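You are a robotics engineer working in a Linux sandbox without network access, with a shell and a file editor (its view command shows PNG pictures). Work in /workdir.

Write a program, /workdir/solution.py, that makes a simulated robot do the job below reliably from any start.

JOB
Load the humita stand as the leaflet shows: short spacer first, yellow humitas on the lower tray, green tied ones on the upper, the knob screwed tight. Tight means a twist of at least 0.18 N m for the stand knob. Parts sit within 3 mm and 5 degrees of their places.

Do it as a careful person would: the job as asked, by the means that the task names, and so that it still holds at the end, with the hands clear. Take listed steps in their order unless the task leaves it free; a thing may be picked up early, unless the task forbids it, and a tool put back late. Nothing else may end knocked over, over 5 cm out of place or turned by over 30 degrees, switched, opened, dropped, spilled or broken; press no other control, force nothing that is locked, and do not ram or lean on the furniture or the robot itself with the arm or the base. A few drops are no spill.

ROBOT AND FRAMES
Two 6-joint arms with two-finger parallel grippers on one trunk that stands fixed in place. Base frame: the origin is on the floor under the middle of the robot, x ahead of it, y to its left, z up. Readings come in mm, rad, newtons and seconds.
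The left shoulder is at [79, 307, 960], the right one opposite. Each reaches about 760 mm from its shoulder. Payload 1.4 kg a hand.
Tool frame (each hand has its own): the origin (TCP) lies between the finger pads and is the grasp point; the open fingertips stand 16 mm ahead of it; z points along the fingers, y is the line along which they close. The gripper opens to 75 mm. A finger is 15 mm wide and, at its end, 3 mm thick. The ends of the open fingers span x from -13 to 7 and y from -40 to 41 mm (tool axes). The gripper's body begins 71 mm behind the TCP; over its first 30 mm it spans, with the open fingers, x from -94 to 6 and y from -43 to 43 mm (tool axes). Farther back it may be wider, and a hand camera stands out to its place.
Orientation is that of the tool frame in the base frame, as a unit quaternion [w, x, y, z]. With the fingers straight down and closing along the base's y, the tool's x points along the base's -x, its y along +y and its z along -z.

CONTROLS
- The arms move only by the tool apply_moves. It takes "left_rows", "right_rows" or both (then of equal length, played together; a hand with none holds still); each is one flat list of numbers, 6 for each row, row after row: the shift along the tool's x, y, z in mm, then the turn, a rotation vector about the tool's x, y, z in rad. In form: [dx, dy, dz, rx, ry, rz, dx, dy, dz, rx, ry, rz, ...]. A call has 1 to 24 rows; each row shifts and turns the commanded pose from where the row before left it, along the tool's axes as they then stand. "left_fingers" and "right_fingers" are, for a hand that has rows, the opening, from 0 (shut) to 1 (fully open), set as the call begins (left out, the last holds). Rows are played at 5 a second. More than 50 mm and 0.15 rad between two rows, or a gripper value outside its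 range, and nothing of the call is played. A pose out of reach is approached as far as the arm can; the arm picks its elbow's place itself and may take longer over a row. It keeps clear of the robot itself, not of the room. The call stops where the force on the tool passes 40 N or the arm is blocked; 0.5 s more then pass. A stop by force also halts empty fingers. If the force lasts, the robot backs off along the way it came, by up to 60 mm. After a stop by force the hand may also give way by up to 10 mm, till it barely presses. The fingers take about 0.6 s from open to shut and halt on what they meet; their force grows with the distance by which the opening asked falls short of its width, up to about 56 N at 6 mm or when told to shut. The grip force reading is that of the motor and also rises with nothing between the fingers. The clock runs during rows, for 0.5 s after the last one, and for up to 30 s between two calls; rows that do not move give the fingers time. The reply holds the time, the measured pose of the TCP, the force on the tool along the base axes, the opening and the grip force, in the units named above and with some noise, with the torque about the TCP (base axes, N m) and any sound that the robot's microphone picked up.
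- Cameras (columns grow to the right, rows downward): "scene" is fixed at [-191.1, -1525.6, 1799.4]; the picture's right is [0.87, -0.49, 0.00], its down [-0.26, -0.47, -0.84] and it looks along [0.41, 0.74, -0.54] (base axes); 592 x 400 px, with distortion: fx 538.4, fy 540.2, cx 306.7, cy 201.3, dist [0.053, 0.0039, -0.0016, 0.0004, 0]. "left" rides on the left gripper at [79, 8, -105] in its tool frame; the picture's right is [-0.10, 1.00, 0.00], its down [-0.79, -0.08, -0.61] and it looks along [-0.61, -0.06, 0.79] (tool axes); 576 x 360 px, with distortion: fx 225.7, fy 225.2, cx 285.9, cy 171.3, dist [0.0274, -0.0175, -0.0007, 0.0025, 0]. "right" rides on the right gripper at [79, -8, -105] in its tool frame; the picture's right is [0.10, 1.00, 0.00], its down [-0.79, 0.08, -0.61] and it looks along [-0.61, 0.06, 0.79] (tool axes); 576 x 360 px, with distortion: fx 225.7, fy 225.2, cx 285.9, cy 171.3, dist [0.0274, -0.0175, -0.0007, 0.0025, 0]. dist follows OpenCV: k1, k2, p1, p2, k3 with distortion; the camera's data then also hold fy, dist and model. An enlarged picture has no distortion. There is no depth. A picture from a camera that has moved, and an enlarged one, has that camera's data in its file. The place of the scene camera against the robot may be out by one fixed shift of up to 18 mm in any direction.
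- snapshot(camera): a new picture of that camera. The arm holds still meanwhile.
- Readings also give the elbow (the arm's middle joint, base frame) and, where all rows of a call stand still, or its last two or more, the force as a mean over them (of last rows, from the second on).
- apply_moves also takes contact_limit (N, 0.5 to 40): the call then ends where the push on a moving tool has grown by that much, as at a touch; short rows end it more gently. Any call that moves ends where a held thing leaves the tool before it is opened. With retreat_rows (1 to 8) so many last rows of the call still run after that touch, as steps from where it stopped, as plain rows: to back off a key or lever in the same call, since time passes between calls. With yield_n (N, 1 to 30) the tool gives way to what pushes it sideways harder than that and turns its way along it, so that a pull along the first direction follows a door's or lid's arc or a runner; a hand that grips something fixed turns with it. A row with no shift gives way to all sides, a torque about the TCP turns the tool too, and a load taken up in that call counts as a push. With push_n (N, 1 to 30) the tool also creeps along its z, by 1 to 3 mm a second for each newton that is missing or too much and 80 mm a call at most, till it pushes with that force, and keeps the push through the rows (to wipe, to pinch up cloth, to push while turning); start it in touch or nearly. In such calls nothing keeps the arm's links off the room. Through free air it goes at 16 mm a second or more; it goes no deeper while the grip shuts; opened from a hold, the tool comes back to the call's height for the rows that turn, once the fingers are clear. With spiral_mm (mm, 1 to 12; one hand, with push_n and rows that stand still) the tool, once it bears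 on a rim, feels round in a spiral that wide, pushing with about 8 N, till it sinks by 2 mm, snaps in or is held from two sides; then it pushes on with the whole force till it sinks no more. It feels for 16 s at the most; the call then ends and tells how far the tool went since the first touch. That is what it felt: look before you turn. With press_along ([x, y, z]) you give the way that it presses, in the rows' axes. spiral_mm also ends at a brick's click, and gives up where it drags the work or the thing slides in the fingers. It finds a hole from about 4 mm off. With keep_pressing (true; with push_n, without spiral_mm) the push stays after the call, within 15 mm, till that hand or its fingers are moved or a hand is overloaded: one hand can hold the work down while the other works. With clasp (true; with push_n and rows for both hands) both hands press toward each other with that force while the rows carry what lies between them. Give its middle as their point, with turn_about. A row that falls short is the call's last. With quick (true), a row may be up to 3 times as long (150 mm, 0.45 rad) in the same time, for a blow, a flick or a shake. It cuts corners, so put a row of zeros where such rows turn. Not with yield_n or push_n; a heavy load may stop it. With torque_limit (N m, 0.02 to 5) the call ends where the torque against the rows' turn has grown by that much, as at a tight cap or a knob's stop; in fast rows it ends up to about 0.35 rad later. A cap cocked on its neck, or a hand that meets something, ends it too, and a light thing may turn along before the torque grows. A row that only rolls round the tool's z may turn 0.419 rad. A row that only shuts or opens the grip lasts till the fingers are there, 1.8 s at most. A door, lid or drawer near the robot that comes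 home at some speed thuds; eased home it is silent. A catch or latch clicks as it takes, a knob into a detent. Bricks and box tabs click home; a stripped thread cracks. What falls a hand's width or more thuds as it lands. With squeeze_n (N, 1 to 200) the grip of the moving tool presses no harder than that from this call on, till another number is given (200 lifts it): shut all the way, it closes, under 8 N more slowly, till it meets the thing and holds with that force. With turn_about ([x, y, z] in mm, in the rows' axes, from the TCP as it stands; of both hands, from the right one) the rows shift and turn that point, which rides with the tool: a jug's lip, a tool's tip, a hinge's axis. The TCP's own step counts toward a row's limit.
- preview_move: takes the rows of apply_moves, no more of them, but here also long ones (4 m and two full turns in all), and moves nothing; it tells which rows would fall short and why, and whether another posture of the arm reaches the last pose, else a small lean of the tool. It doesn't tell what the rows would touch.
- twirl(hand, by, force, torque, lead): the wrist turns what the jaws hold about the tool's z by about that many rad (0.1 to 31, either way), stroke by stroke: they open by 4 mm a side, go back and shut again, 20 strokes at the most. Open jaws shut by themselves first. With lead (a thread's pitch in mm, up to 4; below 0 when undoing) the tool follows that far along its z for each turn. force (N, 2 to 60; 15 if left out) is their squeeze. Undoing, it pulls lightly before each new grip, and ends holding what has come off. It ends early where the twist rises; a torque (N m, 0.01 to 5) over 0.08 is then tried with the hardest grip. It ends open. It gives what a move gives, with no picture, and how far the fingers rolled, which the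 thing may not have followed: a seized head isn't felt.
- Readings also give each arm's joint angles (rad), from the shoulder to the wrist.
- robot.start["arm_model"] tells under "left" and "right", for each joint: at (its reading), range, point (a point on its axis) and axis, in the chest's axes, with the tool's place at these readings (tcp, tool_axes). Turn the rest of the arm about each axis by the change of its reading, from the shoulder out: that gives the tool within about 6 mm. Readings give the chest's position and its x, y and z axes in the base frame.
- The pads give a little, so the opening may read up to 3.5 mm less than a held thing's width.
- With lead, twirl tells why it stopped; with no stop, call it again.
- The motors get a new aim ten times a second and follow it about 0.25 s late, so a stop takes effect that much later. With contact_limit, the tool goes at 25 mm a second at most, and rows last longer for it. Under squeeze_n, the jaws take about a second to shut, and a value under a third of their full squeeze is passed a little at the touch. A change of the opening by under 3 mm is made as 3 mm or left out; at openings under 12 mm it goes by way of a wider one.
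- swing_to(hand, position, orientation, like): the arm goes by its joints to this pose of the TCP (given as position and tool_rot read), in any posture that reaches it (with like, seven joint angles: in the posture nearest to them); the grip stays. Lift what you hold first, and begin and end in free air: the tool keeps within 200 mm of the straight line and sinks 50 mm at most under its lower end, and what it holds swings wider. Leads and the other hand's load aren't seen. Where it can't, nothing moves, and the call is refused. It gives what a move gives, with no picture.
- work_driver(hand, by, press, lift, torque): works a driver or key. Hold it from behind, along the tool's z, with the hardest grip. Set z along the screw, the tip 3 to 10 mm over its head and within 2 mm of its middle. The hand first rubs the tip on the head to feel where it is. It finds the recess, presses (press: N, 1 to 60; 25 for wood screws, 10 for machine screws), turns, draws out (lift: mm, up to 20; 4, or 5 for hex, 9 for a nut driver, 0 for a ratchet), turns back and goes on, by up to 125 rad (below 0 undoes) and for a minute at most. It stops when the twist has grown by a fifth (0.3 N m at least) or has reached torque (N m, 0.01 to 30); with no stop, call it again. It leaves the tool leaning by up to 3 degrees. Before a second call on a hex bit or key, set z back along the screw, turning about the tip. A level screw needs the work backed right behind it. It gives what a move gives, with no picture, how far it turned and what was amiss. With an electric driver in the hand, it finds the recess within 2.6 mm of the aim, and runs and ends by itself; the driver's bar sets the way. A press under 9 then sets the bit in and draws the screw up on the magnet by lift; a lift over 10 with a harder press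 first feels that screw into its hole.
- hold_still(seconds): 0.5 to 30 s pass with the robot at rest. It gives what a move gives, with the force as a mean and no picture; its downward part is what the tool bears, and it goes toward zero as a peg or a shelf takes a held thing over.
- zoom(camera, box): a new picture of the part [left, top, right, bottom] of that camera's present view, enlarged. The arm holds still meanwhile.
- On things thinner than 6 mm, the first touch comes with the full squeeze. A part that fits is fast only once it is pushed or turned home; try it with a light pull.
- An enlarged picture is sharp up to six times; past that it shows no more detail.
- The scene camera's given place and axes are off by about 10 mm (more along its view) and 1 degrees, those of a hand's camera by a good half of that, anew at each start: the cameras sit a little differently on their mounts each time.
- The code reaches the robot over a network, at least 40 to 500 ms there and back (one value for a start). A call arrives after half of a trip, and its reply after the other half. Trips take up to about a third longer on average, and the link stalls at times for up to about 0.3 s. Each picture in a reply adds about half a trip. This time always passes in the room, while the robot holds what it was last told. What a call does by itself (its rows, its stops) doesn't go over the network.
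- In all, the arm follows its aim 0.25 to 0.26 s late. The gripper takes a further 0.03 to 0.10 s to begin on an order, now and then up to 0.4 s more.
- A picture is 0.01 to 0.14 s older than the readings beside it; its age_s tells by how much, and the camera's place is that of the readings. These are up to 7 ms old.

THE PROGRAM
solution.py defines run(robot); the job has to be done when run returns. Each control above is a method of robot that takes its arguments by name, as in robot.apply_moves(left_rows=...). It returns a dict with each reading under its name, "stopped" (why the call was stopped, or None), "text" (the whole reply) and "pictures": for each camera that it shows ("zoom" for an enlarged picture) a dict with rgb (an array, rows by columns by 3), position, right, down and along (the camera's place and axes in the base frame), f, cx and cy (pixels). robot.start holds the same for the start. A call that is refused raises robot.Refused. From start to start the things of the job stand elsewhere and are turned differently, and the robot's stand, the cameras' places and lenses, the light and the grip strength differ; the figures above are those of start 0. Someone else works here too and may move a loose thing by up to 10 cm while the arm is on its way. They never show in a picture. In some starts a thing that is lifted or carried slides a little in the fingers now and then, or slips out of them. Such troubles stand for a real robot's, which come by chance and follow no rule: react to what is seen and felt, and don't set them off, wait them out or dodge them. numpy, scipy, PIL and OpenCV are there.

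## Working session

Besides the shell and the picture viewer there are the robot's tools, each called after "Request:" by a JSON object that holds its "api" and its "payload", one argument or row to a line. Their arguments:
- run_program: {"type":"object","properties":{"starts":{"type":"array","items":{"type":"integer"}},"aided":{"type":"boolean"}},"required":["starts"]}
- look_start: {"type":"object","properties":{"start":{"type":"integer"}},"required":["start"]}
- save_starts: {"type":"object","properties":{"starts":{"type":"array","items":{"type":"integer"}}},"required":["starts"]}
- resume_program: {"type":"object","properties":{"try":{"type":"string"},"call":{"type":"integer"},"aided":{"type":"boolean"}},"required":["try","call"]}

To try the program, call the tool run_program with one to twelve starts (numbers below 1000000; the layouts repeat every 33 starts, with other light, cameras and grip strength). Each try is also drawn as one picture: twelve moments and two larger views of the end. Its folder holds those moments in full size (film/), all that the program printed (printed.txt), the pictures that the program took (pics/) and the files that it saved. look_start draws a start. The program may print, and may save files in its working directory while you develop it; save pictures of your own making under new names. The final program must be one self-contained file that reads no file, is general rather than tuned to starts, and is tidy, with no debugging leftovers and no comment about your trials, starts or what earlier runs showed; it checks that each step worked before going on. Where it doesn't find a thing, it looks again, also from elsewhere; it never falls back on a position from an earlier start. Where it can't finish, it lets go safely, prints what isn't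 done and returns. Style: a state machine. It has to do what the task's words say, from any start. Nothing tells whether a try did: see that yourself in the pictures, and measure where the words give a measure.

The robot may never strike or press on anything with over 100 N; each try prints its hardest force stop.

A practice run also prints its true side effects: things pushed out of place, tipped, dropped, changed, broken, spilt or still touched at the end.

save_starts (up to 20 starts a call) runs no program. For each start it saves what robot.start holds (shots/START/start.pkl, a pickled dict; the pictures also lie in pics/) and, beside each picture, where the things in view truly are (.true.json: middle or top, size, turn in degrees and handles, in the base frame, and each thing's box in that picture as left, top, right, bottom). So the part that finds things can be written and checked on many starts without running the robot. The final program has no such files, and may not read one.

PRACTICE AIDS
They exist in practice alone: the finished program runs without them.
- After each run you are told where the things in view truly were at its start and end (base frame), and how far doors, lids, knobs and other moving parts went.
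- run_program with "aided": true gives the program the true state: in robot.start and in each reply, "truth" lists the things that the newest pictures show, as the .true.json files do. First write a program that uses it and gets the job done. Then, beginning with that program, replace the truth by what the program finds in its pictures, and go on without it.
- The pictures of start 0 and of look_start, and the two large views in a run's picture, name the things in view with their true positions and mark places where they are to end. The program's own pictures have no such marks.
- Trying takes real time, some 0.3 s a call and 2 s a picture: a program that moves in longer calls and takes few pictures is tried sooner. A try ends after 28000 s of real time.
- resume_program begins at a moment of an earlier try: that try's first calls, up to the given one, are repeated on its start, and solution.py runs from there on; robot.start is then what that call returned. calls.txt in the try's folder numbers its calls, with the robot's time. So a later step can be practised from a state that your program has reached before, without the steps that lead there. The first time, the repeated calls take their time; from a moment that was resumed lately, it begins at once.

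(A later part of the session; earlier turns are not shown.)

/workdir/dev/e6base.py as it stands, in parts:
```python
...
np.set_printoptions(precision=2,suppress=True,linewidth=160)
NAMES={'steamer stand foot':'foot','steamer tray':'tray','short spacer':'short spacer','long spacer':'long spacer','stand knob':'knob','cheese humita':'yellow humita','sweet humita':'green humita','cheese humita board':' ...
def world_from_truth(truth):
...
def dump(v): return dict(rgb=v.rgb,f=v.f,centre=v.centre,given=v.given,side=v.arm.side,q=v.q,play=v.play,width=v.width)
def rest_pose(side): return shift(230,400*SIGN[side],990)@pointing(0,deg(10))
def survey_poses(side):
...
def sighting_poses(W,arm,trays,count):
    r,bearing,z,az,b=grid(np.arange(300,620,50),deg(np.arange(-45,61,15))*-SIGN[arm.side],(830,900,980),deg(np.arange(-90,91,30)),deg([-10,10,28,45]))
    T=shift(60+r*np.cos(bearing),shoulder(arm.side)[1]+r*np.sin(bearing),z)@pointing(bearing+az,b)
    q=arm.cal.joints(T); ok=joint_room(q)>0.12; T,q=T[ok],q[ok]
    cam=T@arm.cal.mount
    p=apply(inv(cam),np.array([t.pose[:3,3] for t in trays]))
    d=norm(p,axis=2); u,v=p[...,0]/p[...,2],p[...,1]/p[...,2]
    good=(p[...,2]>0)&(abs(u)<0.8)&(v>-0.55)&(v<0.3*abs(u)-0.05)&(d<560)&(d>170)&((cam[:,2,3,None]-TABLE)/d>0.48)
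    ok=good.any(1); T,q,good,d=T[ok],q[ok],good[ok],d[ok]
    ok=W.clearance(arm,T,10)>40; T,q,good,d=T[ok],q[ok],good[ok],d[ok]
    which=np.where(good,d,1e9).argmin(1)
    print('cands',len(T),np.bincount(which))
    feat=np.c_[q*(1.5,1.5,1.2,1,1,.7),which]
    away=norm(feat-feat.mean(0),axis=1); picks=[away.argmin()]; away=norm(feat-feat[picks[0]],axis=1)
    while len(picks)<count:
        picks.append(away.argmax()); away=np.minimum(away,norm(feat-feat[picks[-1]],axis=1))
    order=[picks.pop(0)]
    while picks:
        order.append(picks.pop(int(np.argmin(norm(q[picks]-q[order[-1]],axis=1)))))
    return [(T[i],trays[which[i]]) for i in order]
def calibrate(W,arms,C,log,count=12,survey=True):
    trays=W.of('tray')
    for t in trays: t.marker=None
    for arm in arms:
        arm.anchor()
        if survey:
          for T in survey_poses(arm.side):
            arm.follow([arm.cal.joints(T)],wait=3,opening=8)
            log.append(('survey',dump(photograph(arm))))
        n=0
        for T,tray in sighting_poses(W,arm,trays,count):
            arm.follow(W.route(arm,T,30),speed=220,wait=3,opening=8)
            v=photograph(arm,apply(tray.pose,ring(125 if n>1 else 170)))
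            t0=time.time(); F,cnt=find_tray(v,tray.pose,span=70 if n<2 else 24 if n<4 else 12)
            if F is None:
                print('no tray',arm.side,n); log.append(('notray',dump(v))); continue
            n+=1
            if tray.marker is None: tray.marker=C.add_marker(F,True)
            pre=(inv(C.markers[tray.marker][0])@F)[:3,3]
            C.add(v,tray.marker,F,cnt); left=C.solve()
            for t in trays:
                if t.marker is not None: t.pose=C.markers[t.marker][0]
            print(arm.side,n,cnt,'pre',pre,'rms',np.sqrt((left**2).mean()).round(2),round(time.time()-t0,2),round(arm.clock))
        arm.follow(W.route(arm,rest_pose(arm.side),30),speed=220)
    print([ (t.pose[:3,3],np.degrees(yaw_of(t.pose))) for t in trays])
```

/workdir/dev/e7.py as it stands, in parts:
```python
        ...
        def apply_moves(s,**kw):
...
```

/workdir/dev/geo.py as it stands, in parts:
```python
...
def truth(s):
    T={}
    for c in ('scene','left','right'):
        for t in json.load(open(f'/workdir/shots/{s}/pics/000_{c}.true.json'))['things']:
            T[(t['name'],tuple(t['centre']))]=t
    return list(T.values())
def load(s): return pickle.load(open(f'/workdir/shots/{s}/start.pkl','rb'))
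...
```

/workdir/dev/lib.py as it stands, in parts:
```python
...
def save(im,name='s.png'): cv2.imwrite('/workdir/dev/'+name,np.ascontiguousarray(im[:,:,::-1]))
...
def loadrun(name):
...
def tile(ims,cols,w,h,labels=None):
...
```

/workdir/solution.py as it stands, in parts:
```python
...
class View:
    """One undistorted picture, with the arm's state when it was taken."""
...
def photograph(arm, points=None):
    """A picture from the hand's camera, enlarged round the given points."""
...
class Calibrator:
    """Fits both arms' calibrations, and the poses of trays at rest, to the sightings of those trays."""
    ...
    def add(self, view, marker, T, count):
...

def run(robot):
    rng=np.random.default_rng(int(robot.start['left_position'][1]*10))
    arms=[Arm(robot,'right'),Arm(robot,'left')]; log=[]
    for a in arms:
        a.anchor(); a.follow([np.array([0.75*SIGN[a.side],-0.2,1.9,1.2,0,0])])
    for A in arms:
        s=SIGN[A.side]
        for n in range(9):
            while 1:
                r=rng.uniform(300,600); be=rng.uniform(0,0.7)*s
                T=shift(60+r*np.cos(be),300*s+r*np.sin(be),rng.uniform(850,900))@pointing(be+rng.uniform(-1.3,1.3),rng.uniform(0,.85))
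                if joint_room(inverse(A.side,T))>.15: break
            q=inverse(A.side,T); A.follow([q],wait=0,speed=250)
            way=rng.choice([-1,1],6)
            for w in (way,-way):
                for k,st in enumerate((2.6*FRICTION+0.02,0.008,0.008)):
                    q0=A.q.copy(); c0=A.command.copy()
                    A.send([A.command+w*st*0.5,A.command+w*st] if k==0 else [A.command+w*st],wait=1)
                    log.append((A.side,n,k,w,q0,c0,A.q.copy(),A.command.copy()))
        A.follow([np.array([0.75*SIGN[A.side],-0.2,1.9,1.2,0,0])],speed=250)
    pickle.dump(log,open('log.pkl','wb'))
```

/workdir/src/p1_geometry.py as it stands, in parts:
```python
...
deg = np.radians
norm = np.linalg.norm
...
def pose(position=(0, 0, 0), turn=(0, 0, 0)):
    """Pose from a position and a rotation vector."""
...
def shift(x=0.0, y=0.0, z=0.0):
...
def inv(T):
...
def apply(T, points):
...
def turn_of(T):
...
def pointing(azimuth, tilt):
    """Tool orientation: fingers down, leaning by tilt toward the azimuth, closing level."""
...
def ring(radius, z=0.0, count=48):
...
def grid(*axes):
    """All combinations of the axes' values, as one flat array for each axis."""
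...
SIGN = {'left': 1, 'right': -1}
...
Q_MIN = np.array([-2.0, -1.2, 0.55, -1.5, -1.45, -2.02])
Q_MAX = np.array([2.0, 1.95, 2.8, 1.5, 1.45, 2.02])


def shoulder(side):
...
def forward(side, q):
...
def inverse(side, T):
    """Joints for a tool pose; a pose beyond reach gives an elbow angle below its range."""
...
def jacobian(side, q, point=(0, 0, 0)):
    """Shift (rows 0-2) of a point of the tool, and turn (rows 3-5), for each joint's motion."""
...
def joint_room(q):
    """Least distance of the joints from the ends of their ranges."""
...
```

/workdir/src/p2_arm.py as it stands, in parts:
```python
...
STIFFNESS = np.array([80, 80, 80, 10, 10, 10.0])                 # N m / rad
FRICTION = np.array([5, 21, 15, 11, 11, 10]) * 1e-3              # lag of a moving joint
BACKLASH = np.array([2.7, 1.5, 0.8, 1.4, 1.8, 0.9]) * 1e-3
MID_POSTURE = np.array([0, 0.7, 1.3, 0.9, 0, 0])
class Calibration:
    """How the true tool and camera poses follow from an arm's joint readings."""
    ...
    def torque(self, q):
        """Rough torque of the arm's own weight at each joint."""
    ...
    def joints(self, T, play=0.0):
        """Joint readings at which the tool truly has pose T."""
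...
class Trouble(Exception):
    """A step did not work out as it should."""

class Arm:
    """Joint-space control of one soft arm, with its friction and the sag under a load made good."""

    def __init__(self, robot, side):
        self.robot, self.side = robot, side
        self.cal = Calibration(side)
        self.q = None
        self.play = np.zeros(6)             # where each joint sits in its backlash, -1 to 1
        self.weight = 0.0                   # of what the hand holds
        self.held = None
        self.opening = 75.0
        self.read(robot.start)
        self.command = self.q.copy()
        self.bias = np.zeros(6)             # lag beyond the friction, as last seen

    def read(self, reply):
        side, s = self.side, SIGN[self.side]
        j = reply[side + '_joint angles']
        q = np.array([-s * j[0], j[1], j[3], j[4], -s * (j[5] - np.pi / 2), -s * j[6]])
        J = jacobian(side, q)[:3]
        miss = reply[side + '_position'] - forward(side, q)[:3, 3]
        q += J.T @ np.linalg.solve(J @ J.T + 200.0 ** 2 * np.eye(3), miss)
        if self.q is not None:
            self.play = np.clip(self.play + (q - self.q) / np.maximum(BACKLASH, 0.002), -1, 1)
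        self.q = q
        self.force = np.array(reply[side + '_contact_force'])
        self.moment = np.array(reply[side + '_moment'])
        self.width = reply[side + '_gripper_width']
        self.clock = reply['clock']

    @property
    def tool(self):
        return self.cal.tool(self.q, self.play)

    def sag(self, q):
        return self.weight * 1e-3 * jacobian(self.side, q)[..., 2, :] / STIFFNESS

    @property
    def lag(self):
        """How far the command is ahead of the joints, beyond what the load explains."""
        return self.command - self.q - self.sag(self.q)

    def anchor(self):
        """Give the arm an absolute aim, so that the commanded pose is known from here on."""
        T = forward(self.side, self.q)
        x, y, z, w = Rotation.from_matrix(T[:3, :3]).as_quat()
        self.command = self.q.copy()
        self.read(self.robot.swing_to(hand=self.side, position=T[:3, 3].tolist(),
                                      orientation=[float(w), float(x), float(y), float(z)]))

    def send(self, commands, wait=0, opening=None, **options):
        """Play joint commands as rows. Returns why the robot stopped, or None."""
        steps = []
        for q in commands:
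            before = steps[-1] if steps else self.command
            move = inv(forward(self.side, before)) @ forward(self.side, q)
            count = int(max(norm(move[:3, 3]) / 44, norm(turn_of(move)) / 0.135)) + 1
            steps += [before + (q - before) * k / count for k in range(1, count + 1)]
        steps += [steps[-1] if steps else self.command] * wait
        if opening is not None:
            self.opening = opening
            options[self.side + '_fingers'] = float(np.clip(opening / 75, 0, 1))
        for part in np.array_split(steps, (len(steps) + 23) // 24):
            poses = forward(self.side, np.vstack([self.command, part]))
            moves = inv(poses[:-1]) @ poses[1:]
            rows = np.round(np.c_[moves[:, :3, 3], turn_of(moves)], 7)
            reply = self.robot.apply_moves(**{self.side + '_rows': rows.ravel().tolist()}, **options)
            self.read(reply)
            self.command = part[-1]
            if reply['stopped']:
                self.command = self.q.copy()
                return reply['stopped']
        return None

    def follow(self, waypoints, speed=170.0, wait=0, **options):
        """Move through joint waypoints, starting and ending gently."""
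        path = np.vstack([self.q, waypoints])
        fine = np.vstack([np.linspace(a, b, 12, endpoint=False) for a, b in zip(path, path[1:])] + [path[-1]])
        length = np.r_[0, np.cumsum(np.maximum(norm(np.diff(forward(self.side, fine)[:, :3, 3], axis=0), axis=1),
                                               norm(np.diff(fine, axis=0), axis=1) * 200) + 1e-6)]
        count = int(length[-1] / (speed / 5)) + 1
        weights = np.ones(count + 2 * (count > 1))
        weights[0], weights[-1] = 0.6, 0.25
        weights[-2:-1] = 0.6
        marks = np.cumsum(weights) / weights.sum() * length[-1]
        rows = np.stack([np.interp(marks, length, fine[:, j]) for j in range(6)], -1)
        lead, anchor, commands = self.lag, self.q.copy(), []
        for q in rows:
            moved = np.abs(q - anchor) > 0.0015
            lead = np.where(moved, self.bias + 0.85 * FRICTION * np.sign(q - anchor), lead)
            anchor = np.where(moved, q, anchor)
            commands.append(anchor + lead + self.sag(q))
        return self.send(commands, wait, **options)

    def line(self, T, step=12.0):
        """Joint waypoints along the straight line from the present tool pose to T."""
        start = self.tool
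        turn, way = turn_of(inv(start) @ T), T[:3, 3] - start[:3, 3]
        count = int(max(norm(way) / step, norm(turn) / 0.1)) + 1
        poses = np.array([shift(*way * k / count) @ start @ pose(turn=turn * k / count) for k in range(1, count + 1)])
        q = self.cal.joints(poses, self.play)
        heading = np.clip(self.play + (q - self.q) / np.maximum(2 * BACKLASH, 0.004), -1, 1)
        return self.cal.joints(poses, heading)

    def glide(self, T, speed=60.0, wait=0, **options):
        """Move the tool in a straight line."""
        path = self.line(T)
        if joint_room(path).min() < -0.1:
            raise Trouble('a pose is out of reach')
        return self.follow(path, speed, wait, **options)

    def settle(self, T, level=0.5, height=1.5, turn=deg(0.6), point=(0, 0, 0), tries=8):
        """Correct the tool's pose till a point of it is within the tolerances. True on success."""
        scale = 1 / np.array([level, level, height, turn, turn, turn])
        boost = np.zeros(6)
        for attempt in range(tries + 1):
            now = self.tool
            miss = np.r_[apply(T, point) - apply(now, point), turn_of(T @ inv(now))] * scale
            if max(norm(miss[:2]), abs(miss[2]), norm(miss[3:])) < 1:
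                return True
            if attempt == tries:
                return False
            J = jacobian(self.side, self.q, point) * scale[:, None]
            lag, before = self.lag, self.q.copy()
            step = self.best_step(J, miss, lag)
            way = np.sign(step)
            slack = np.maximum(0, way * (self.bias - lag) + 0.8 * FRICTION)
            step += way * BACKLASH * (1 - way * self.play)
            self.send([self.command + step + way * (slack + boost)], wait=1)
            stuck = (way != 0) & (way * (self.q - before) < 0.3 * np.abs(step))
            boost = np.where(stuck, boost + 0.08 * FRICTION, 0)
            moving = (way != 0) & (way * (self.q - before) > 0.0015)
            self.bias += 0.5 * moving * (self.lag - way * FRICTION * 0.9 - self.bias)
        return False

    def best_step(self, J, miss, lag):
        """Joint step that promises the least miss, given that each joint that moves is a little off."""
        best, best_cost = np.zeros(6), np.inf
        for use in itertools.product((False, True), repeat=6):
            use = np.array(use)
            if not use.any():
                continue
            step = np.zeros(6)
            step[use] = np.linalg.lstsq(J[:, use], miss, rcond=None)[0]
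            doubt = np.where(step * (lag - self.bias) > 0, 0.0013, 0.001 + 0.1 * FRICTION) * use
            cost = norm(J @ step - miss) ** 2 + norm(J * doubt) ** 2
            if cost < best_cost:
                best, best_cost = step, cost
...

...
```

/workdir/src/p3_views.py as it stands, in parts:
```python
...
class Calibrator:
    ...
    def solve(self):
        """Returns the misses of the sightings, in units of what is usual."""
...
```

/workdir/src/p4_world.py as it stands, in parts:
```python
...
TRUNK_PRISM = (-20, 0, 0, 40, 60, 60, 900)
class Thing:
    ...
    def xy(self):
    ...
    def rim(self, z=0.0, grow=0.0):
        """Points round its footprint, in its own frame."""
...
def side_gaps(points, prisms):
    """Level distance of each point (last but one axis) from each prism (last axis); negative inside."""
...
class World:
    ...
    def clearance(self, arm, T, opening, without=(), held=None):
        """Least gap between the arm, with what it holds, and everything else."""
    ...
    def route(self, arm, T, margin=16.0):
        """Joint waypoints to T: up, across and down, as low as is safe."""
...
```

```bash
cd /workdir; cat > dev/a12.py <<'E'
exec(open('/workdir/dev/lib.py').read())
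np.set_printoptions(precision=1)
ALL=[]
for n in (13,46,24):
  L=pickle.load(open(f'/workdir/runs/014_start{n}/log.pkl','rb'))
  for side in ('right','left'):
    R=[l for l in L if l[0]==side]; w,q0,c0,q,c=[np.array([l[i] for l in R]) for i in (3,4,5,6,7)]; k=np.array([l[2] for l in R])
    tau=Calibration(side).torque(q); lag=(c-q)*1e3; mv=(q-q0)*w>0.002
    ALL.append((w,q,tau,lag,mv,k,(q-q0)*w*1e3))
    s=''
    for j in range(6):
        m=mv[:,j]; X=np.c_[w[:,j],w[:,j]*abs(tau[:,j]),np.ones(len(w)),tau[:,j]][m]
        x=np.linalg.solve(X.T@X+1e-3*np.eye(4),X.T@lag[m,j]); s+=f' j{j} {x} {np.std(X@x-lag[m,j]):.1f} |' if j in(1,2,3) else f' j{j} {x[[0,2]]} {np.std(X@x-lag[m,j]):.1f} |'
    print(n,side[0],s)
w,q,tau,lag,mv,k,dq=[np.concatenate([a[i] for a in ALL]) for i in range(7)]
for j in range(6):
    m=mv[:,j]; X=np.c_[w[:,j],w[:,j]*abs(tau[:,j]),np.ones(len(w)),tau[:,j]][m]
    x=np.linalg.solve(X.T@X+1e-3*np.eye(4),X.T@lag[m,j]); r=X@x-lag[m,j]
    print(j,x,r.std().round(1),'tau',tau[:,j].min().round(1),tau[:,j].max().round(1),'small steps',np.percentile(dq[k>0,j],[5,25,50,75,95]),'by k',[np.mean((lag*w)[m&(k==i),j]).round(1) for i in range(3)])
print(np.c_[lag[:18],dq[:18]])
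E
python3 dev/a12.py
```

```text
13 r  j0 [4.8 0.8] 1.7 | j1 [ 5.5  1.9 -1.8 -0.5] 3.1 | j2 [-4.5  4.7  0.9 -0.1] 4.2 | j3 [11.1  9.  -3.5  3.9] 4.0 | j4 [9.1 1.7] 2.3 | j5 [ 9.2 -0.3] 2.6 |
13 l  j0 [ 6.  -0.3] 1.9 | j1 [ 6.7  1.7 -0.5 -0.1] 2.4 | j2 [11.5  0.9 21.2 -4.7] 3.2 | j3 [10.8  7.  -3.6  4.3] 2.8 | j4 [10.1  0.2] 2.8 | j5 [12.1 -0. ] 2.1 |
46 r  j0 [4.9 0.6] 2.8 | j1 [11.   1.2 -3.4  0.1] 4.3 | j2 [ 15.3  -0.1 -11.6   0.6] 6.2 | j3 [11.2  7.8  7.6 -1.6] 5.2 | j4 [8.3 0.6] 2.7 | j5 [9.  1.3] 3.0 |
46 l  j0 [ 6.3 -0.4] 2.5 | j1 [12.4  1.1 -4.5  0.2] 3.9 | j2 [16.7 -0.5  5.  -2.2] 5.5 | j3 [11.4  3.5  0.9  1.3] 3.6 | j4 [11.  -0.1] 2.1 | j5 [12.1 -0.1] 2.5 |
24 r  j0 [ 5.9 -0.1] 3.6 | j1 [  4.    2.  -15.2   1.3] 4.6 | j2 [ 15.5  -0.8  79.7 -17.2] 8.4 | j3 [ 9.  12.3 -1.6  4.7] 5.7 | j4 [11.2 -1. ] 2.9 | j5 [ 8.9 -1. ] 4.3 |
24 l  j0 [5.8 0.3] 2.6 | j1 [ 3.7  2.2 -5.7  0.3] 5.0 | j2 [-26.5   8.7  21.3  -5.2] 10.0 | j3 [10.3  9.9  0.6  3.3] 5.5 | j4 [10.   0.4] 2.2 | j5 [10.7  0.5] 2.5 |
0 [5.6 0.  0.1 0. ] 2.7 tau -0.0 -0.0 small steps [ 3.6  5.6  7.6  9.2 11.5] by k [np.float64(5.0), np.float64(5.9), np.float64(5.9)]
1 [ 7.1  1.7 -3.4  0. ] 4.5 tau 3.8 12.2 small steps [ 0.5  3.8  7.   9.8 13.8] by k [np.float64(21.0), np.float64(21.6), np.float64(22.8)]
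2 [ 1.8  2.8  7.3 -2.3] 7.7 tau 3.6 5.5 small steps [ 0.4  3.4  7.  11.2 18.3] by k [np.float64(15.0), np.float64(15.1), np.float64(16.3)]
3 [10.8  7.8  0.1  2.5] 5.7 tau -0.3 1.0 small steps [ 0.6  5.   8.  11.3 15.9] by k [np.float64(13.7), np.float64(13.0), np.float64(13.2)]
4 [10.2 14.2  0.3 -4.3] 2.8 tau -0.4 0.4 small steps [ 3.2  6.   8.3 10.7 13.9] by k [np.float64(12.4), np.float64(11.4), np.float64(11.6)]
5 [ 10.6 -55.3   0.1 -23.2] 3.3 tau -0.0 0.0 small steps [ 3.   6.9  8.1 10.8 14. ] by k [np.float64(10.8), np.float64(10.2), np.float64(10.1)]
[[  3.7  17.5 -12.1 -19.4 -14.6 -11.9  34.3  77.8  65.8  51.2  46.8  52.9]
 [  5.1  20.9 -15.3 -19.8 -13.9  -9.7   6.7   4.6   4.8   7.6   8.8  10.1]
 [  7.4  21.4 -20.7 -13.9 -10.5  -6.8   5.7   7.5   2.6  13.9  11.3  10.9]
 [ -2.4 -32.6  21.1  11.7  14.6   9.3  23.2  20.6  17.2  23.   23.5  29.9]
 [ -5.8 -33.5  20.   10.6  10.8  12.2   4.6   7.1   9.    9.1  11.8   5. ]
 [ -3.6 -32.8  16.9   6.6  10.    6.2  10.3   8.7  11.2  12.    8.8  14. ]
 [ -1.7  13.4 -14.2 -22.4  17.   -7.2  34.5  34.2  22.8  48.2  48.8   6.9]
 [ -4.7  18.1 -20.4 -14.4  11.1 -12.2   5.    3.3   1.8  16.   14.    3. ]
 [ -5.1  13.9 -12.7 -22.6  11.8 -11.1   7.6  12.2  15.7  -0.2   7.3   9.1]
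 [  5.2 -24.7  20.9  10.5  -8.9  10.9  22.7  36.   25.4  15.5  27.9  24. ]
 [  1.6 -25.3  20.   10.4 -15.1   6.9  11.6   7.4   8.9   8.1   1.8  11.9]
 [  6.6 -26.6  21.8  10.6  -8.7   5.9   3.    6.7   6.2   7.8  14.4   9. ]
 [ -0.3   9.6 -19.8 -17.8  16.6  -6.8  33.8  47.6  22.   63.5  19.4  60.1]
 [ -0.5  12.5 -22.8 -14.5  16.1  -7.    7.8   5.1   5.   11.4   8.4   7.8]
 [ -5.6  15.8 -22.5 -19.3   8.1  -8.    2.9   4.7   8.3   3.1  16.    7. ]
 [  7.6 -15.4  11.   22.7  -9.   10.2  19.8  43.4  25.5   6.6  31.5  27.8]
 [  7.8 -16.2  13.6  18.4  -6.6  11.1   7.8   7.2   5.4  12.3  10.4   7.1]
 [  4.3 -15.6  13.   19.5 -12.8   5.1  11.5   8.6   8.6   6.9   1.8  13.9]]
```

```bash
cd /workdir; cat > dev/a13.py <<'E'
exec(open('/workdir/dev/lib.py').read())
cols={'cheese humita':(255,230,0),'sweet humita':(0,200,0),'cheese humita board':(255,110,0),'sweet humita board':(255,110,0),'steamer tray':(170,170,255),'stand knob':(255,0,255)}
ims=[np.zeros((700,700,3),np.uint8) for _ in range(2)]; tabs=[]
for s in range(33):
  for c in('left','right'):
    im=cv2.imread(f'/workdir/shots/{s}/pics/000_{c}.png')[:,:,::-1].astype('f4'); L=np.log(cv2.blur(im,(3,3))+4)
    ch=np.dstack([L[...,0]-L[...,1],L[...,2]-L[...,1]])
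    m=(ch[...,0]<-0.3)&(ch[...,1]>-0.3)&(im[...,1]>40); tab=np.median(ch[m],0); tabs.append(np.r_[tab,np.median(im[m],0),ch[m].std(0)])
    for k in (0,1):
        p=((tab-k*(tab-[-.55,0]))*350+[330,520]).astype(int); cv2.circle(ims[k],tuple(p.tolist()),2,(0,255,255),-1)
    for t in json.load(open(f'/workdir/shots/{s}/pics/000_{c}.true.json'))['things']:
        if t['name'] in cols and 'box' in t:
            l,u,r,d=t['box']; 
            if l<2 or u<2 or r>574 or d>358: continue
            cx,cy=(l+r)/2,(u+d)/2
            P=ch[int(cy-(d-u)*.2):int(cy+(d-u)*.2)+1,int(cx-(r-l)*.2):int(cx+(r-l)*.2)+1].reshape(-1,2); B=im[int(cy-(d-u)*.2):int(cy+(d-u)*.2)+1,int(cx-(r-l)*.2):int(cx+(r-l)*.2)+1].reshape(-1,3).mean(1)
            if 'knob' not in t['name']: P=P[B>60]
            for p in P[::max(1,len(P)//12)]:
                for k in (0,1):
                    q=((p-k*(tab-[-.55,0]))*350+[330,520]).astype(int); cv2.circle(ims[k],tuple(q.tolist()),1,cols[t['name']],-1)
for im in ims:
    for v in np.arange(-1.5,1.01,.25):
        cv2.putText(im,f'{v:.2f}',(int(v*350+330)-15,695),0,.35,(255,255,255)); cv2.putText(im,f'{v:.2f}',(0,int(v*350+520)+4),0,.35,(255,255,255))
        im[:,max(0,int(v*350+330))]|=40; im[min(699,max(0,int(v*350+520)))]|=40
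save(np.hstack(ims)); print(np.percentile(tabs,[0,10,50,90,100],axis=0))
E
python3 dev/a13.py
```

```text
[[ -0.52  -0.12  46.    65.    61.     0.01   0.01]
 [ -0.44  -0.06  61.    93.    92.     0.02   0.01]
 [ -0.37  -0.02  73.   109.5  107.5    0.03   0.02]
 [ -0.33   0.04  86.5  127.   125.     0.04   0.02]
 [ -0.31   0.1  108.   158.   160.     0.05   0.03]]
```

View /workdir/dev/s.png

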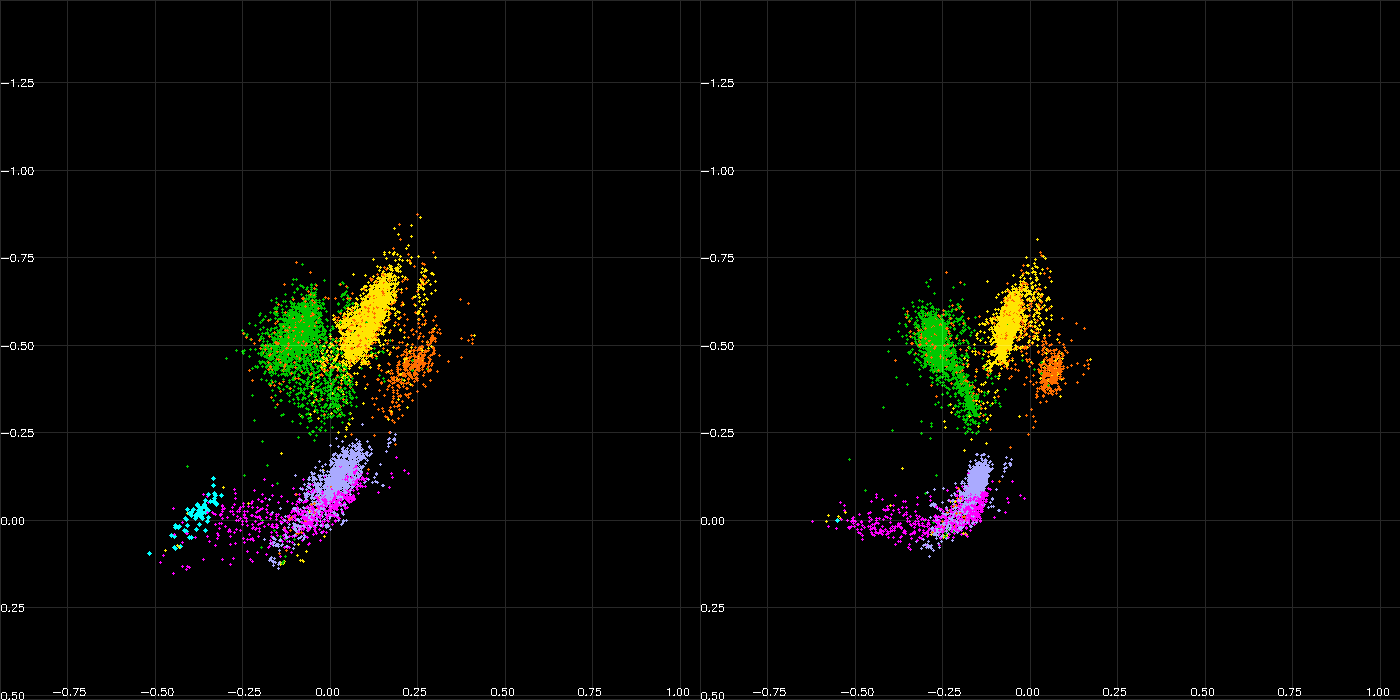

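```bash
cd /workdir; cat > dev/a11.py <<'E'
exec(open('/workdir/dev/lib.py').read())
D=loadrun('010_start53')
V=[v for v in D['views'] if v[0] not in('survey',)]
save(tile([v[1].rgb for v in V][:4]+[v[1].rgb for v in V if v[0] in('rod','foot')],4,360,225,[f'{v[0]} {v[3:]}' for v in V][:4]+['']*4),'m0.png')
for v in D['views']:
    im=v[1].rgb.astype('f4'); L=np.log(cv2.blur(im,(3,3))+4); ch=np.dstack([L[...,0]-L[...,1],L[...,2]-L[...,1]])
    m=(ch[...,0]<-0.28)&(ch[...,1]>-0.3)&(im[...,1]>40)
    if m.mean()>.1: print(v[0][:6],v[1].arm.side[0],np.median(ch[m],0),np.median(im[m][:,1]),end=' | ')
E
python3 dev/a11.py
```

```text
survey r [-0.39  0.02] 118.0 | survey r [-0.4   0.01] 100.0 | survey r [-0.39  0.01] 95.0 | survey r [-0.4   0.01] 92.0 | notray r [-0.39  0.01] 94.0 | notray r [-0.36  0.01] 100.0 | survey l [-0.38  0.  ] 105.0 | survey l [-0.39 -0.  ] 104.0 | survey l [-0.39 -0.  ] 95.0 | survey l [-0.38 -0.  ] 101.0 | long s r [-0.39  0.01] 77.0 | long s r [-0.39  0.01] 83.0 | green  r [-0.39  0.02] 94.0 | green  r [-0.39  0.02] 91.0 | green  r [-0.38  0.02] 76.0 | green  r [-0.39  0.02] 75.0 | foot l [-0.39 -0.01] 87.0 | foot l [-0.39 -0.01] 92.0 | rod l [-0.38  0.01] 95.0 | short  l [-0.4  0. ] 89.0 | short  l [-0.41 -0.  ] 80.0 | yellow l [-0.37  0.  ] 82.0 | yellow l [-0.37  0.  ] 75.0 | yellow l [-0.36 -0.01] 85.0 | yellow l [-0.36 -0.  ] 87.0 | knob l [-0.39  0.01] 81.0 | knob l [-0.39  0.01] 82.0 | 
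```

View /workdir/dev/m0.png

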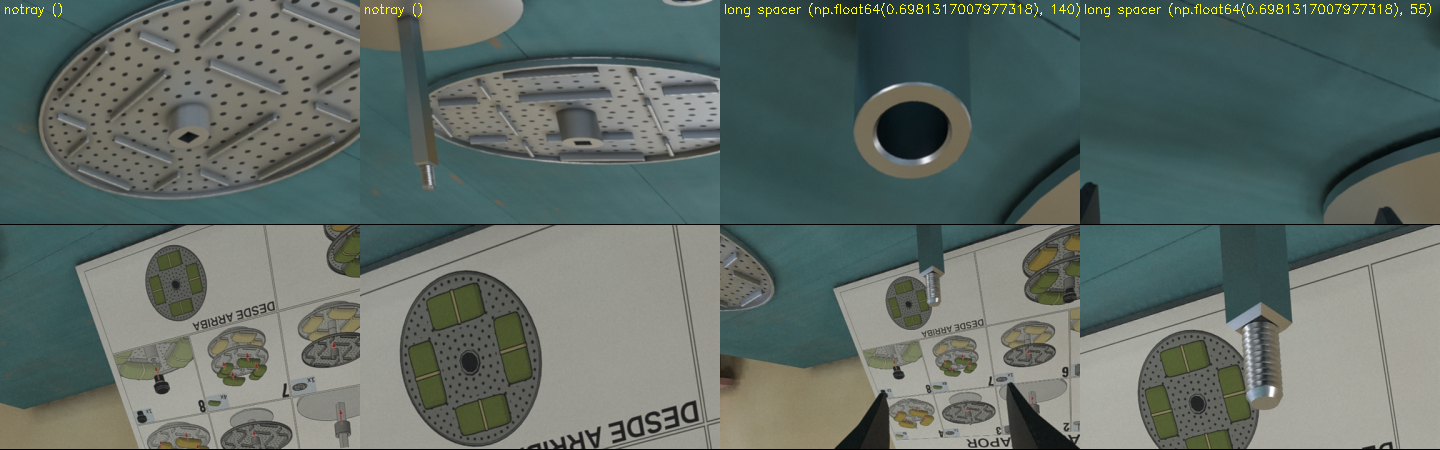

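```bash
cd /workdir; python3 - <<'E'
s=open('src/p2_arm.py').read()
s=s.replace('''FRICTION = np.array([5, 21, 15, 11, 11, 10]) * 1e-3              # lag of a moving joint
''','''FRICTION = np.array([5.5, 7, 7.5, 10.8, 11, 10.5]) * 1e-3        # lag of a moving joint without load
FRICTION_GROWTH = np.array([0, 1.7, 1.7, 8, 8, 0]) * 1e-3        # and for each N m that it bears
DROOP = np.array([0, 3.4, 3.3, -1, 0, 0]) * 1e-3
''')
a=s.index("class Arm:")
s=s[:a]+'''class Arm:
    """Joint-space control of one soft arm, with its friction and the sag under a load made good."""

    def __init__(self, robot, side):
        self.robot, self.side = robot, side
        self.cal = Calibration(side)
        self.q = None
        self.play = np.zeros(6)             # where each joint sits in its backlash, -1 to 1
        self.weight = 0.0                   # of what the hand holds
        self.held = None
        self.opening = 75.0
        self.read(robot.start)
        self.command = self.q.copy()
        self.anchored = False               # whether the robot's own aim is known to equal the command

    def read(self, reply):
        side, s = self.side, SIGN[self.side]
        j = reply[side + '_joint angles']
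        q = np.array([-s * j[0], j[1], j[3], j[4], -s * (j[5] - np.pi / 2), -s * j[6]])
        J = jacobian(side, q)[:3]
        miss = reply[side + '_position'] - forward(side, q)[:3, 3]
        q += J.T @ np.linalg.solve(J @ J.T + 200.0 ** 2 * np.eye(3), miss)
        if self.q is not None:
            self.play = np.clip(self.play + (q - self.q) / np.maximum(BACKLASH, 0.002), -1, 1)
        self.q = q
        self.force = np.array(reply[side + '_contact_force'])
        self.moment = np.array(reply[side + '_moment'])
        self.width = reply[side + '_gripper_width']
        self.clock = reply['clock']
        self.reply = reply

    @property
    def tool(self):
        return self.cal.tool(self.q, self.play)

    def load(self, q):
        """Torque of the held weight at each joint."""
        return -self.weight * 1e-3 * jacobian(self.side, q)[..., 2, :]

    def sag(self, q):
        """What the command needs beyond the joints' angles to hold them there, friction apart."""
        return -self.load(q) / STIFFNESS - DROOP

    def friction(self, q):
        return FRICTION + FRICTION_GROWTH * np.abs(self.cal.torque(q) + self.load(q))

    @property
    def lag(self):
        """How far the command is ahead of the joints, beyond what the load explains."""
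        return self.command - self.q - self.sag(self.q)

    def anchor(self):
        """Give the arm an absolute aim, so that the commanded pose is known from here on."""
        aim, s = np.clip(self.q + self.sag(self.q), COMMAND_MIN, COMMAND_MAX), SIGN[self.side]
        T = forward(self.side, aim)
        x, y, z, w = Rotation.from_matrix(T[:3, :3]).as_quat().tolist()
        like = np.array([-s * aim[0], aim[1], 0, aim[2], aim[3], np.pi / 2 - s * aim[4], -s * aim[5]])
        try:
            self.read(self.robot.swing_to(hand=self.side, position=T[:3, 3].tolist(),
                                          orientation=[w, x, y, z], like=like.tolist()))
        except self.robot.Refused:
            return
        self.command, self.anchored = aim, not self.reply['stopped']

    def send(self, commands, wait=0, opening=None, **options):
        """Play joint commands as rows. Returns why the arm did not get through them, or None."""
        steps = []
        for q in np.clip(np.reshape(commands, (-1, 6)), COMMAND_MIN, COMMAND_MAX):
            before = steps[-1] if steps else self.command
            move = inv(forward(self.side, before)) @ forward(self.side, q)
            count = int(max(norm(move[:3, 3]) / 44, norm(turn_of(move)) / 0.135)) + 1
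            steps += [before + (q - before) * k / count for k in range(1, count + 1)]
        steps += [steps[-1] if steps else self.command] * wait
        if opening is not None:
            self.opening = opening
            options[self.side + '_fingers'] = float(np.clip(opening / 75, 0, 1))
        for part in np.array_split(steps, (len(steps) + 23) // 24):
            poses = forward(self.side, np.vstack([self.command, part]))
            moves = inv(poses[:-1]) @ poses[1:]
            rows = np.round(np.c_[moves[:, :3, 3], turn_of(moves)], 7)
            self.read(self.robot.apply_moves(**{self.side + '_rows': rows.ravel().tolist()}, **options))
            self.command = part[-1]
            why = self.reply['stopped'] or next((key for key in self.reply if 'out of reach' in key), None)
            if why:
                self.command, self.anchored = self.q.copy(), False
                return why
        return None

    def commands(self, rows):
        """Commands that draw the joints, against their friction, through these angles."""
        lead, last, commands = self.lag, self.q.copy(), []
        for q, sag, friction in zip(rows, self.sag(rows), self.friction(rows)):
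            moved = np.abs(q - last) > 0.0015
            lead = np.where(moved, 0.95 * friction * np.sign(q - last), lead)
            last = np.where(moved, q, last)
            commands.append(last + lead + sag)
        return commands

    def follow(self, waypoints, speed=200.0, wait=0, **options):
        """Move through joint waypoints, starting and ending gently."""
        if not self.anchored:
            self.anchor()
        path = np.vstack([self.q, waypoints])
        fine = np.vstack([np.linspace(a, b, 6, endpoint=False) for a, b in zip(path, path[1:])] + [path[-1]])
        length = np.r_[0, np.cumsum(np.maximum(norm(np.diff(forward(self.side, fine)[:, :3, 3], axis=0), axis=1),
                                               norm(np.diff(fine, axis=0), axis=1) * 200) + 1e-6)]
        count = int(length[-1] / (speed / 5)) + 1
        weights = np.ones(count + 2 * (count > 1))
        weights[0], weights[-1] = 0.6, 0.25
        weights[-2:-1] = 0.6
        marks = np.cumsum(weights) / weights.sum() * length[-1]
        rows = np.stack([np.interp(marks, length, fine[:, j]) for j in range(6)], -1)
        return self.send(self.commands(rows), wait, **options)

    def through(self, poses):
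        """Joint waypoints for a series of tool poses that begins near the present one."""
        q = self.cal.joints(poses, self.play)
        return self.cal.joints(poses, np.clip(self.play + (q - self.q) / np.maximum(2 * BACKLASH, 0.004), -1, 1))

    def glide(self, T, speed=60.0, wait=0, **options):
        """Move the tool in a straight line."""
        start = self.tool
        turn, way = turn_of(inv(start) @ T), T[:3, 3] - start[:3, 3]
        count = int(max(norm(way) / 12, norm(turn) / 0.1)) + 1
        path = self.through(np.array([shift(*way * k / count) @ start @ pose(turn=turn * k / count)
                                      for k in range(1, count + 1)]))
        if joint_room(path).min() < -0.17:
            raise Trouble('a pose is out of reach')
        return self.follow(path, speed, wait, **options)

    def settle(self, T, level=0.8, height=1.5, turn=deg(1.0), point=(0, 0, 0), tries=6):
        """Correct the tool's pose till a point of it is within the tolerances. True on success."""
        scale = 1 / np.array([level, level, height, turn, turn, turn])
        boost = np.zeros(6)
        for attempt in range(tries + 1):
            now = self.tool
            miss = np.r_[apply(T, point) - apply(now, point), turn_of(T @ inv(now))] * scale
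            if max(norm(miss[:2]), abs(miss[2]), norm(miss[3:])) < 1:
                return True
            if attempt < tries:
                lag, friction, before = self.lag, self.friction(self.q), self.q.copy()
                step = self.best_step(jacobian(self.side, self.q, point) * scale[:, None], miss, lag)
                way = np.sign(step)
                slack = np.where(way * lag > 0.5 * friction, 0.5, 1) * np.maximum(0, 0.85 * friction - way * lag)
                step += way * BACKLASH * (1 - way * self.play)
                self.send([self.command + step + way * (slack + boost)], wait=1)
                stuck = (way != 0) & (way * (self.q - before) < 0.3 * np.abs(step))
                boost = np.where(stuck, boost + 0.08 * friction, 0)
        return False

    @staticmethod
    def best_step(J, miss, lag):
        """Joint step that promises the least miss, given that each joint that moves is a little off."""
        best, best_cost = np.zeros(6), np.inf
        for use in np.array(list(itertools.product((False, True), repeat=6))[1:]):
            step = np.zeros(6)
            step[use] = np.linalg.lstsq(J[:, use], miss, rcond=None)[0]
            doubt = np.where(step * lag > 0, 0.0014, 0.0024) * use
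            cost = norm(J @ step - miss) ** 2 + norm(J * doubt) ** 2
            if cost < best_cost:
                best, best_cost = step, cost
        return best

    def rest(self, rows=2, **options):
        return self.send([], rows, **options)


'''
open('src/p2_arm.py','w').write(s)
s=open('src/p1_geometry.py').read()
s=s.replace('''Q_MAX = np.array([2.0, 1.95, 2.8, 1.5, 1.45, 2.02])
''','''Q_MAX = np.array([2.0, 1.95, 2.8, 1.49, 1.45, 2.0])
COMMAND_MIN, COMMAND_MAX = Q_MIN - (0, 0, 0.22, 0.03, 0.05, 0.03), Q_MAX + (0, 0.05, 0.1, 0.03, 0.05, 0.04)
''')
open('src/p1_geometry.py','w').write(s)
s=open('src/p4_world.py').read()
s+='''
    def in_sight(self, eye, points, without=()):
        """Share of the points to which no thing bars the view from each eye."""
        steps = np.linspace(0.03, 0.9, 40)[:, None, None]
        rays = points + steps * (eye[..., None, None, :] - points)
        prisms = np.array([p for t in self.things if t not in without for p in t.prisms()] + [TRUNK_PRISM])
        return 1 - ((side_gaps(rays, prisms) < 2) & (rays[..., 2:] < prisms[:, 6])).any((-1, -3)).mean(-1)

    def viewpoint(self, arm, target, distance, steep, turn=0.0, without=(), spread=15.0):
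        """Tool pose from which the camera sees a point above the fingers, and the cost of that compromise.

        Best is the given distance and elevation, from the side of the shoulder turned by turn."""
        bearing = np.arctan2(*(target - shoulder(arm.side))[1::-1])
        far, rise, side, ahead = grid(distance * np.array([0.8, 1, 1.25, 1.6]), deg(np.arange(20, 81, 10)),
                                      deg(np.arange(-75, 76, 15)), deg([11, 18, 25]))
        turned = pointing(bearing + side, np.pi / 2 - rise - ahead)
        eye = target - far[:, None] * np.c_[np.cos(rise) * np.cos(bearing + side),
                                            np.cos(rise) * np.sin(bearing + side), -np.sin(rise)]
        poses = shift(*(eye - apply(turned, [arm.cal.mount[:3, 3]])[:, 0]).T) @ turned
        q = arm.cal.joints(poses)
        cost = (np.abs(np.log(far / distance)) * 2 + np.abs(rise - steep) * 2 + np.abs(side - turn) * 1.5
                + np.abs(ahead - deg(18)) + norm(q - arm.q, axis=1) * 0.15 + 100 * (joint_room(q) < 0.05))
        best = np.argsort(cost)[:120]
        cost = (cost[best] + 100 * (self.clearance(arm, poses[best], 75, held=arm.held) < 20)
                + 4 * (1 - self.in_sight(eye[best], target + ring(spread, 0, 6), without)))
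        return poses[best[cost.argmin()]], cost.min()
'''
open('src/p4_world.py','w').write(s)
s=open('dev/e6base.py').read()
s=s.replace("def rest_pose(side): return shift(230,400*SIGN[side],990)@pointing(0,deg(10))","def rest_pose(side): return forward(side,[0.7*SIGN[side],-0.15,1.85,1.2,0,0])")
s=s.replace("""    for arm in arms:
        arm.anchor()
""","""    arms[1].follow([inverse('left',rest_pose('left'))])
    for arm in arms:
""")
s=s.replace("""            log.append(('survey',dump(photograph(arm))))
""","""            log.append(('survey',dump(photograph(arm))))
            for box in ([0,0,320,200],[256,0,576,200]): log.append(('half',dump(View(arm.robot.zoom(camera=arm.side,box=box)['pictures']['zoom'],arm))))
""")
s=s.replace("            print(arm.side,n,cnt,","            log.append(('tray',dump(v),F))\n            if 0: print(arm.side,n,cnt,").replace("    print('cands',len(T),np.bincount(which))\n","")
s=s.replace("    print([ (t.pose[:3,3]","    print('rms',np.sqrt((left**2).mean()).round(2),len(left),[ (t.pose[:3,3]")
open('dev/e6base.py','w').write(s)
open('dev/e9.py','w').write('''
def run(robot):
    W=world_from_truth(robot.start['truth'])
    truth0=[(t.kind,t.pose.copy()) for t in W.things]
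    arms=[Arm(robot,'right'),Arm(robot,'left')]; C=Calibrator(arms); log=[]; errs=[]
    def look(arm,t,z,dist,steep,turn,*crops):
        T,c=W.viewpoint(arm,t.pose[:3,3]+(0,0,z),dist,deg(steep),deg(turn),without=(t,))
        if c>50: print('no view',t.kind); return
        r=arm.follow(W.route(arm,T),wait=3,opening=70); errs.append(arm.tool[:3,3]-T[:3,3])
        if r: print(r)
        for k,pts in enumerate(crops): log.append((t.kind,dump(photograph(arm,apply(t.pose,pts))),t.pose,k))
    try:
        calibrate(W,arms,C,log,10)
        for arm in arms:
            own=[t for t in W.things if t.kind!='board' and (t.xy[1]>0)==(arm.side=='left')]
            seen=set()
            for t in own:
                if t.kind in seen: continue
                seen.add(t.kind); box=np.vstack([t.rim(0,14),t.rim(t.height,14)])
                if t.kind=='foot':
                    for turn in (-25,25): look(arm,t,20,260,45,turn,ring(85,5),np.vstack([ring(20,0),ring(20,70)]))
                    look(arm,t,130,150,35,0,np.vstack([ring(12,150),ring(12,105)]))
                    look(arm,t,5,200,20,0,ring(85,5))
                elif t.kind=='tray':
                    if arm.side=='right':
                        for steep in (22,70): look(arm,t,5,230,steep,0,ring(125),np.vstack([ring(45),ring(20,35)]))
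                else:
                    for steep,turn in ((65,-20),(45,40),(22,0)): look(arm,t,15,170,steep,turn,box)
            arm.follow(W.route(arm,rest_pose(arm.side),30),speed=220)
    finally:
        pickle.dump(dict(log=log,cal={a.side:a.cal.x for a in arms},truth=truth0,markers=C.markers),open('log.pkl','wb'))
    print(np.std(errs,0),np.mean(errs,0),np.abs(errs).max(0))
''')
E
cat src/p[1-4]* dev/e6base.py dev/e9.py > solution.py; python3 - <<'E'
exec(open('/workdir/solution.py').read())
import sys; sys.path.insert(0,'dev')
from geo import truth,load
class R: pass
r=R(); r.start=load(22); W=world_from_truth(truth(22)); a=Arm(r,'right')
for t in W.things:
    t0=time.time(); T,c=W.viewpoint(a,t.pose[:3,3]+(0,0,15),170,deg(22),0,without=(t,)); print(t.kind,T[:3,3]-t.pose[:3,3],round(c,2),round(time.time()-t0,2),end=' | ')
E
```

```text
foot [-29.62  -5.34  71.45] 0.38 0.03 | short spacer [-17.12 -11.02  75.64] 0.61 0.02 | tray [-24.78 -17.08  71.45] 0.37 0.02 | yellow humita [-22.07 -20.46  71.45] 0.42 0.02 | yellow humita [-20.81 -21.74  71.45] 0.39 0.02 | yellow humita [-17.4  -24.56  71.45] 0.37 0.02 | yellow humita [ -52.53 -113.62  106.33] 1.3 0.02 | long spacer [-27.21 -12.86  71.45] 0.41 0.02 | tray [-28.49   9.69  71.45] 0.42 0.02 | green humita [-20.08  -3.37  75.64] 0.61 0.02 | green humita [-9.1   6.4  77.99] 0.93 0.02 | green humita [-9.05 18.24 75.64] 0.68 0.02 | green humita [-11.47  11.86  63.45] 1.08 0.02 | knob [-25.94 -15.27  71.45] 0.39 0.02 | board [-5.49  6.19 78.43] 2.55 0.02 | board [-8.83  6.78 77.99] 4.94 0.02 | 
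```

Request:
{"api": "run_program", "payload": {
  "starts": [22,45],
  "aided": true
}}

```text
start 22: the program ran to its end; ended at 226 s after 128 calls; force stops 0; side effects: none; picture: runs/015_start22/film.png
truly, at the start (base frame, mm): steamer stand foot middle [548.0, -72.0, 813.0], turned 150.0 degrees; short spacer middle [254.0, -23.0, 751.0], turned 80.0 degrees; steamer tray middle [527.0, 245.0, 755.0], turned -94.0 degrees; cheese humita middle [295.0, 71.0, 758.0], turned -159.0 degrees; cheese humita middle [312.0, 156.0, 758.0], turned -4.0 degrees; cheese humita middle [266.0, 251.0, 758.0], turned -79.0 degrees; cheese humita middle [353.0, 452.0, 752.0], turned 68.0 degrees; long spacer middle [416.0, 0.0, 758.0], turned 42.0 degrees; steamer tray middle [536.0, -333.0, 755.0], turned -89.0 degrees; sweet humita middle [346.0, -123.0, 758.0], turned -64.0 degrees; sweet humita middle [349.0, -256.0, 758.0], turned -160.0 degrees; sweet humita middle [304.0, -515.0, 752.0], turned 12.0 degrees; sweet humita middle [286.0, -374.0, 758.0], turned 73.0 degrees; stand knob middle [431.0, 75.0, 756.0], turned -166.0 degrees; cheese humita board middle [312.0, 195.0, 743.0], turned -90.0 degrees; sweet humita board middle [333.0, -270.0, 743.0], turned -91.0 degrees
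truly, at the end (base frame, mm): steamer stand foot middle [548.0, -72.0, 813.0], turned 150.0 degrees; short spacer middle [254.0, -23.0, 751.0], turned 80.0 degrees; steamer tray middle [527.0, 245.0, 755.0], turned -94.0 degrees; cheese humita middle [295.0, 71.0, 758.0], turned -159.0 degrees; cheese humita middle [312.0, 156.0, 758.0], turned -4.0 degrees; cheese humita middle [266.0, 251.0, 758.0], turned -79.0 degrees; cheese humita middle [353.0, 452.0, 752.0], turned 68.0 degrees; long spacer middle [416.0, 0.0, 758.0], turned 42.0 degrees; steamer tray middle [536.0, -333.0, 755.0], turned -89.0 degrees; sweet humita middle [346.0, -123.0, 758.0], turned -64.0 degrees; sweet humita middle [349.0, -256.0, 758.0], turned -160.0 degrees; sweet humita middle [304.0, -515.0, 752.0], turned 12.0 degrees; sweet humita middle [286.0, -374.0, 758.0], turned 73.0 degrees; stand knob middle [431.0, 75.0, 756.0], turned -166.0 degrees; sweet humita board middle [333.0, -270.0, 743.0], turned -91.0 degrees; cheese humita board middle [312.0, 195.0, 743.0], turned -90.0 degrees
rms 0.86 20 [(array([520.18, 247.52, 740.  ]), np.float64(-93.58290433943701)), (array([ 532.92, -330.3 ,  740.  ]), np.float64(-88.50981849262666))]
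right hand out of reach, approached as far as the arm can
left hand out of reach, approached as far as the arm can
[1.49 1.2  1.34] [-0.27  0.12 -0.54] [3.72 2.51 3.25]

start 45: the program ran to its end; ended at 219 s after 127 calls; force stops 0; side effects: none; picture: runs/015_start45/film.png
truly, at the start (base frame, mm): steamer stand foot middle [499.0, -88.0, 813.0], turned -73.0 degrees; short spacer middle [645.0, -40.0, 751.0], turned 169.0 degrees; steamer tray middle [542.0, 214.0, 755.0], turned -90.0 degrees; cheese humita middle [310.0, 14.0, 757.0], turned 173.0 degrees; cheese humita middle [283.0, 117.0, 758.0], turned 138.0 degrees; cheese humita middle [293.0, 223.0, 758.0], turned 1.0 degrees; cheese humita middle [292.0, 336.0, 758.0], turned -61.0 degrees; long spacer middle [330.0, -121.0, 758.0], turned -127.0 degrees; steamer tray middle [555.0, -456.0, 755.0], turned -94.0 degrees; sweet humita middle [294.0, -226.0, 758.0], turned 146.0 degrees; sweet humita middle [314.0, -320.0, 758.0], turned -5.0 degrees; sweet humita middle [352.0, -407.0, 758.0], turned -52.0 degrees; sweet humita middle [295.0, -587.0, 752.0], turned 62.0 degrees; stand knob middle [453.0, -219.0, 756.0], turned 120.0 degrees; sweet humita board middle [313.0, -359.0, 743.0], turned -91.0 degrees; cheese humita board middle [292.0, 184.0, 743.0], turned -91.0 degrees
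truly, at the end (base frame, mm): steamer stand foot middle [499.0, -88.0, 813.0], turned -73.0 degrees; short spacer middle [645.0, -40.0, 751.0], turned 169.0 degrees; steamer tray middle [542.0, 214.0, 755.0], turned -90.0 degrees; cheese humita middle [310.0, 14.0, 757.0], turned 173.0 degrees; cheese humita middle [283.0, 117.0, 758.0], turned 138.0 degrees; cheese humita middle [293.0, 223.0, 758.0], turned 1.0 degrees; cheese humita middle [292.0, 336.0, 758.0], turned -61.0 degrees; long spacer middle [330.0, -121.0, 758.0], turned -127.0 degrees; steamer tray middle [555.0, -456.0, 755.0], turned -94.0 degrees; sweet humita middle [294.0, -226.0, 758.0], turned 146.0 degrees; sweet humita middle [314.0, -320.0, 758.0], turned -5.0 degrees; sweet humita middle [352.0, -407.0, 758.0], turned -52.0 degrees; sweet humita middle [295.0, -587.0, 752.0], turned 62.0 degrees; stand knob middle [453.0, -219.0, 756.0], turned 120.0 degrees; sweet humita board middle [313.0, -359.0, 743.0], turned -91.0 degrees; cheese humita board middle [292.0, 184.0, 743.0], turned -91.0 degrees
rms 0.78 20 [(array([538.83, 204.46, 740.  ]), np.float64(-90.64828925879728)), (array([ 541.65, -467.1 ,  740.  ]), np.float64(-94.54805360544252))]
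[0.64 1.71 1.64] [ 0.74 -0.36 -0.9 ] [2.12 3.27 6.46]
```

```bash
cd /workdir; cat > dev/a11.py <<'E'
exec(open('/workdir/dev/lib.py').read())
D=loadrun('015_start22')
V=[v for v in D['views'] if v[0]=='foot']+[v for v in D['views'] if v[0]=='tray' and len(v)==4]
V+=[[v for v in D['views'] if v[0]==k][2] for k in ('knob','green humita')]
save(tile([v[1].rgb for v in V],4,400,250),'m0.png')
E
python3 dev/a11.py
```

```text
(no output)
```

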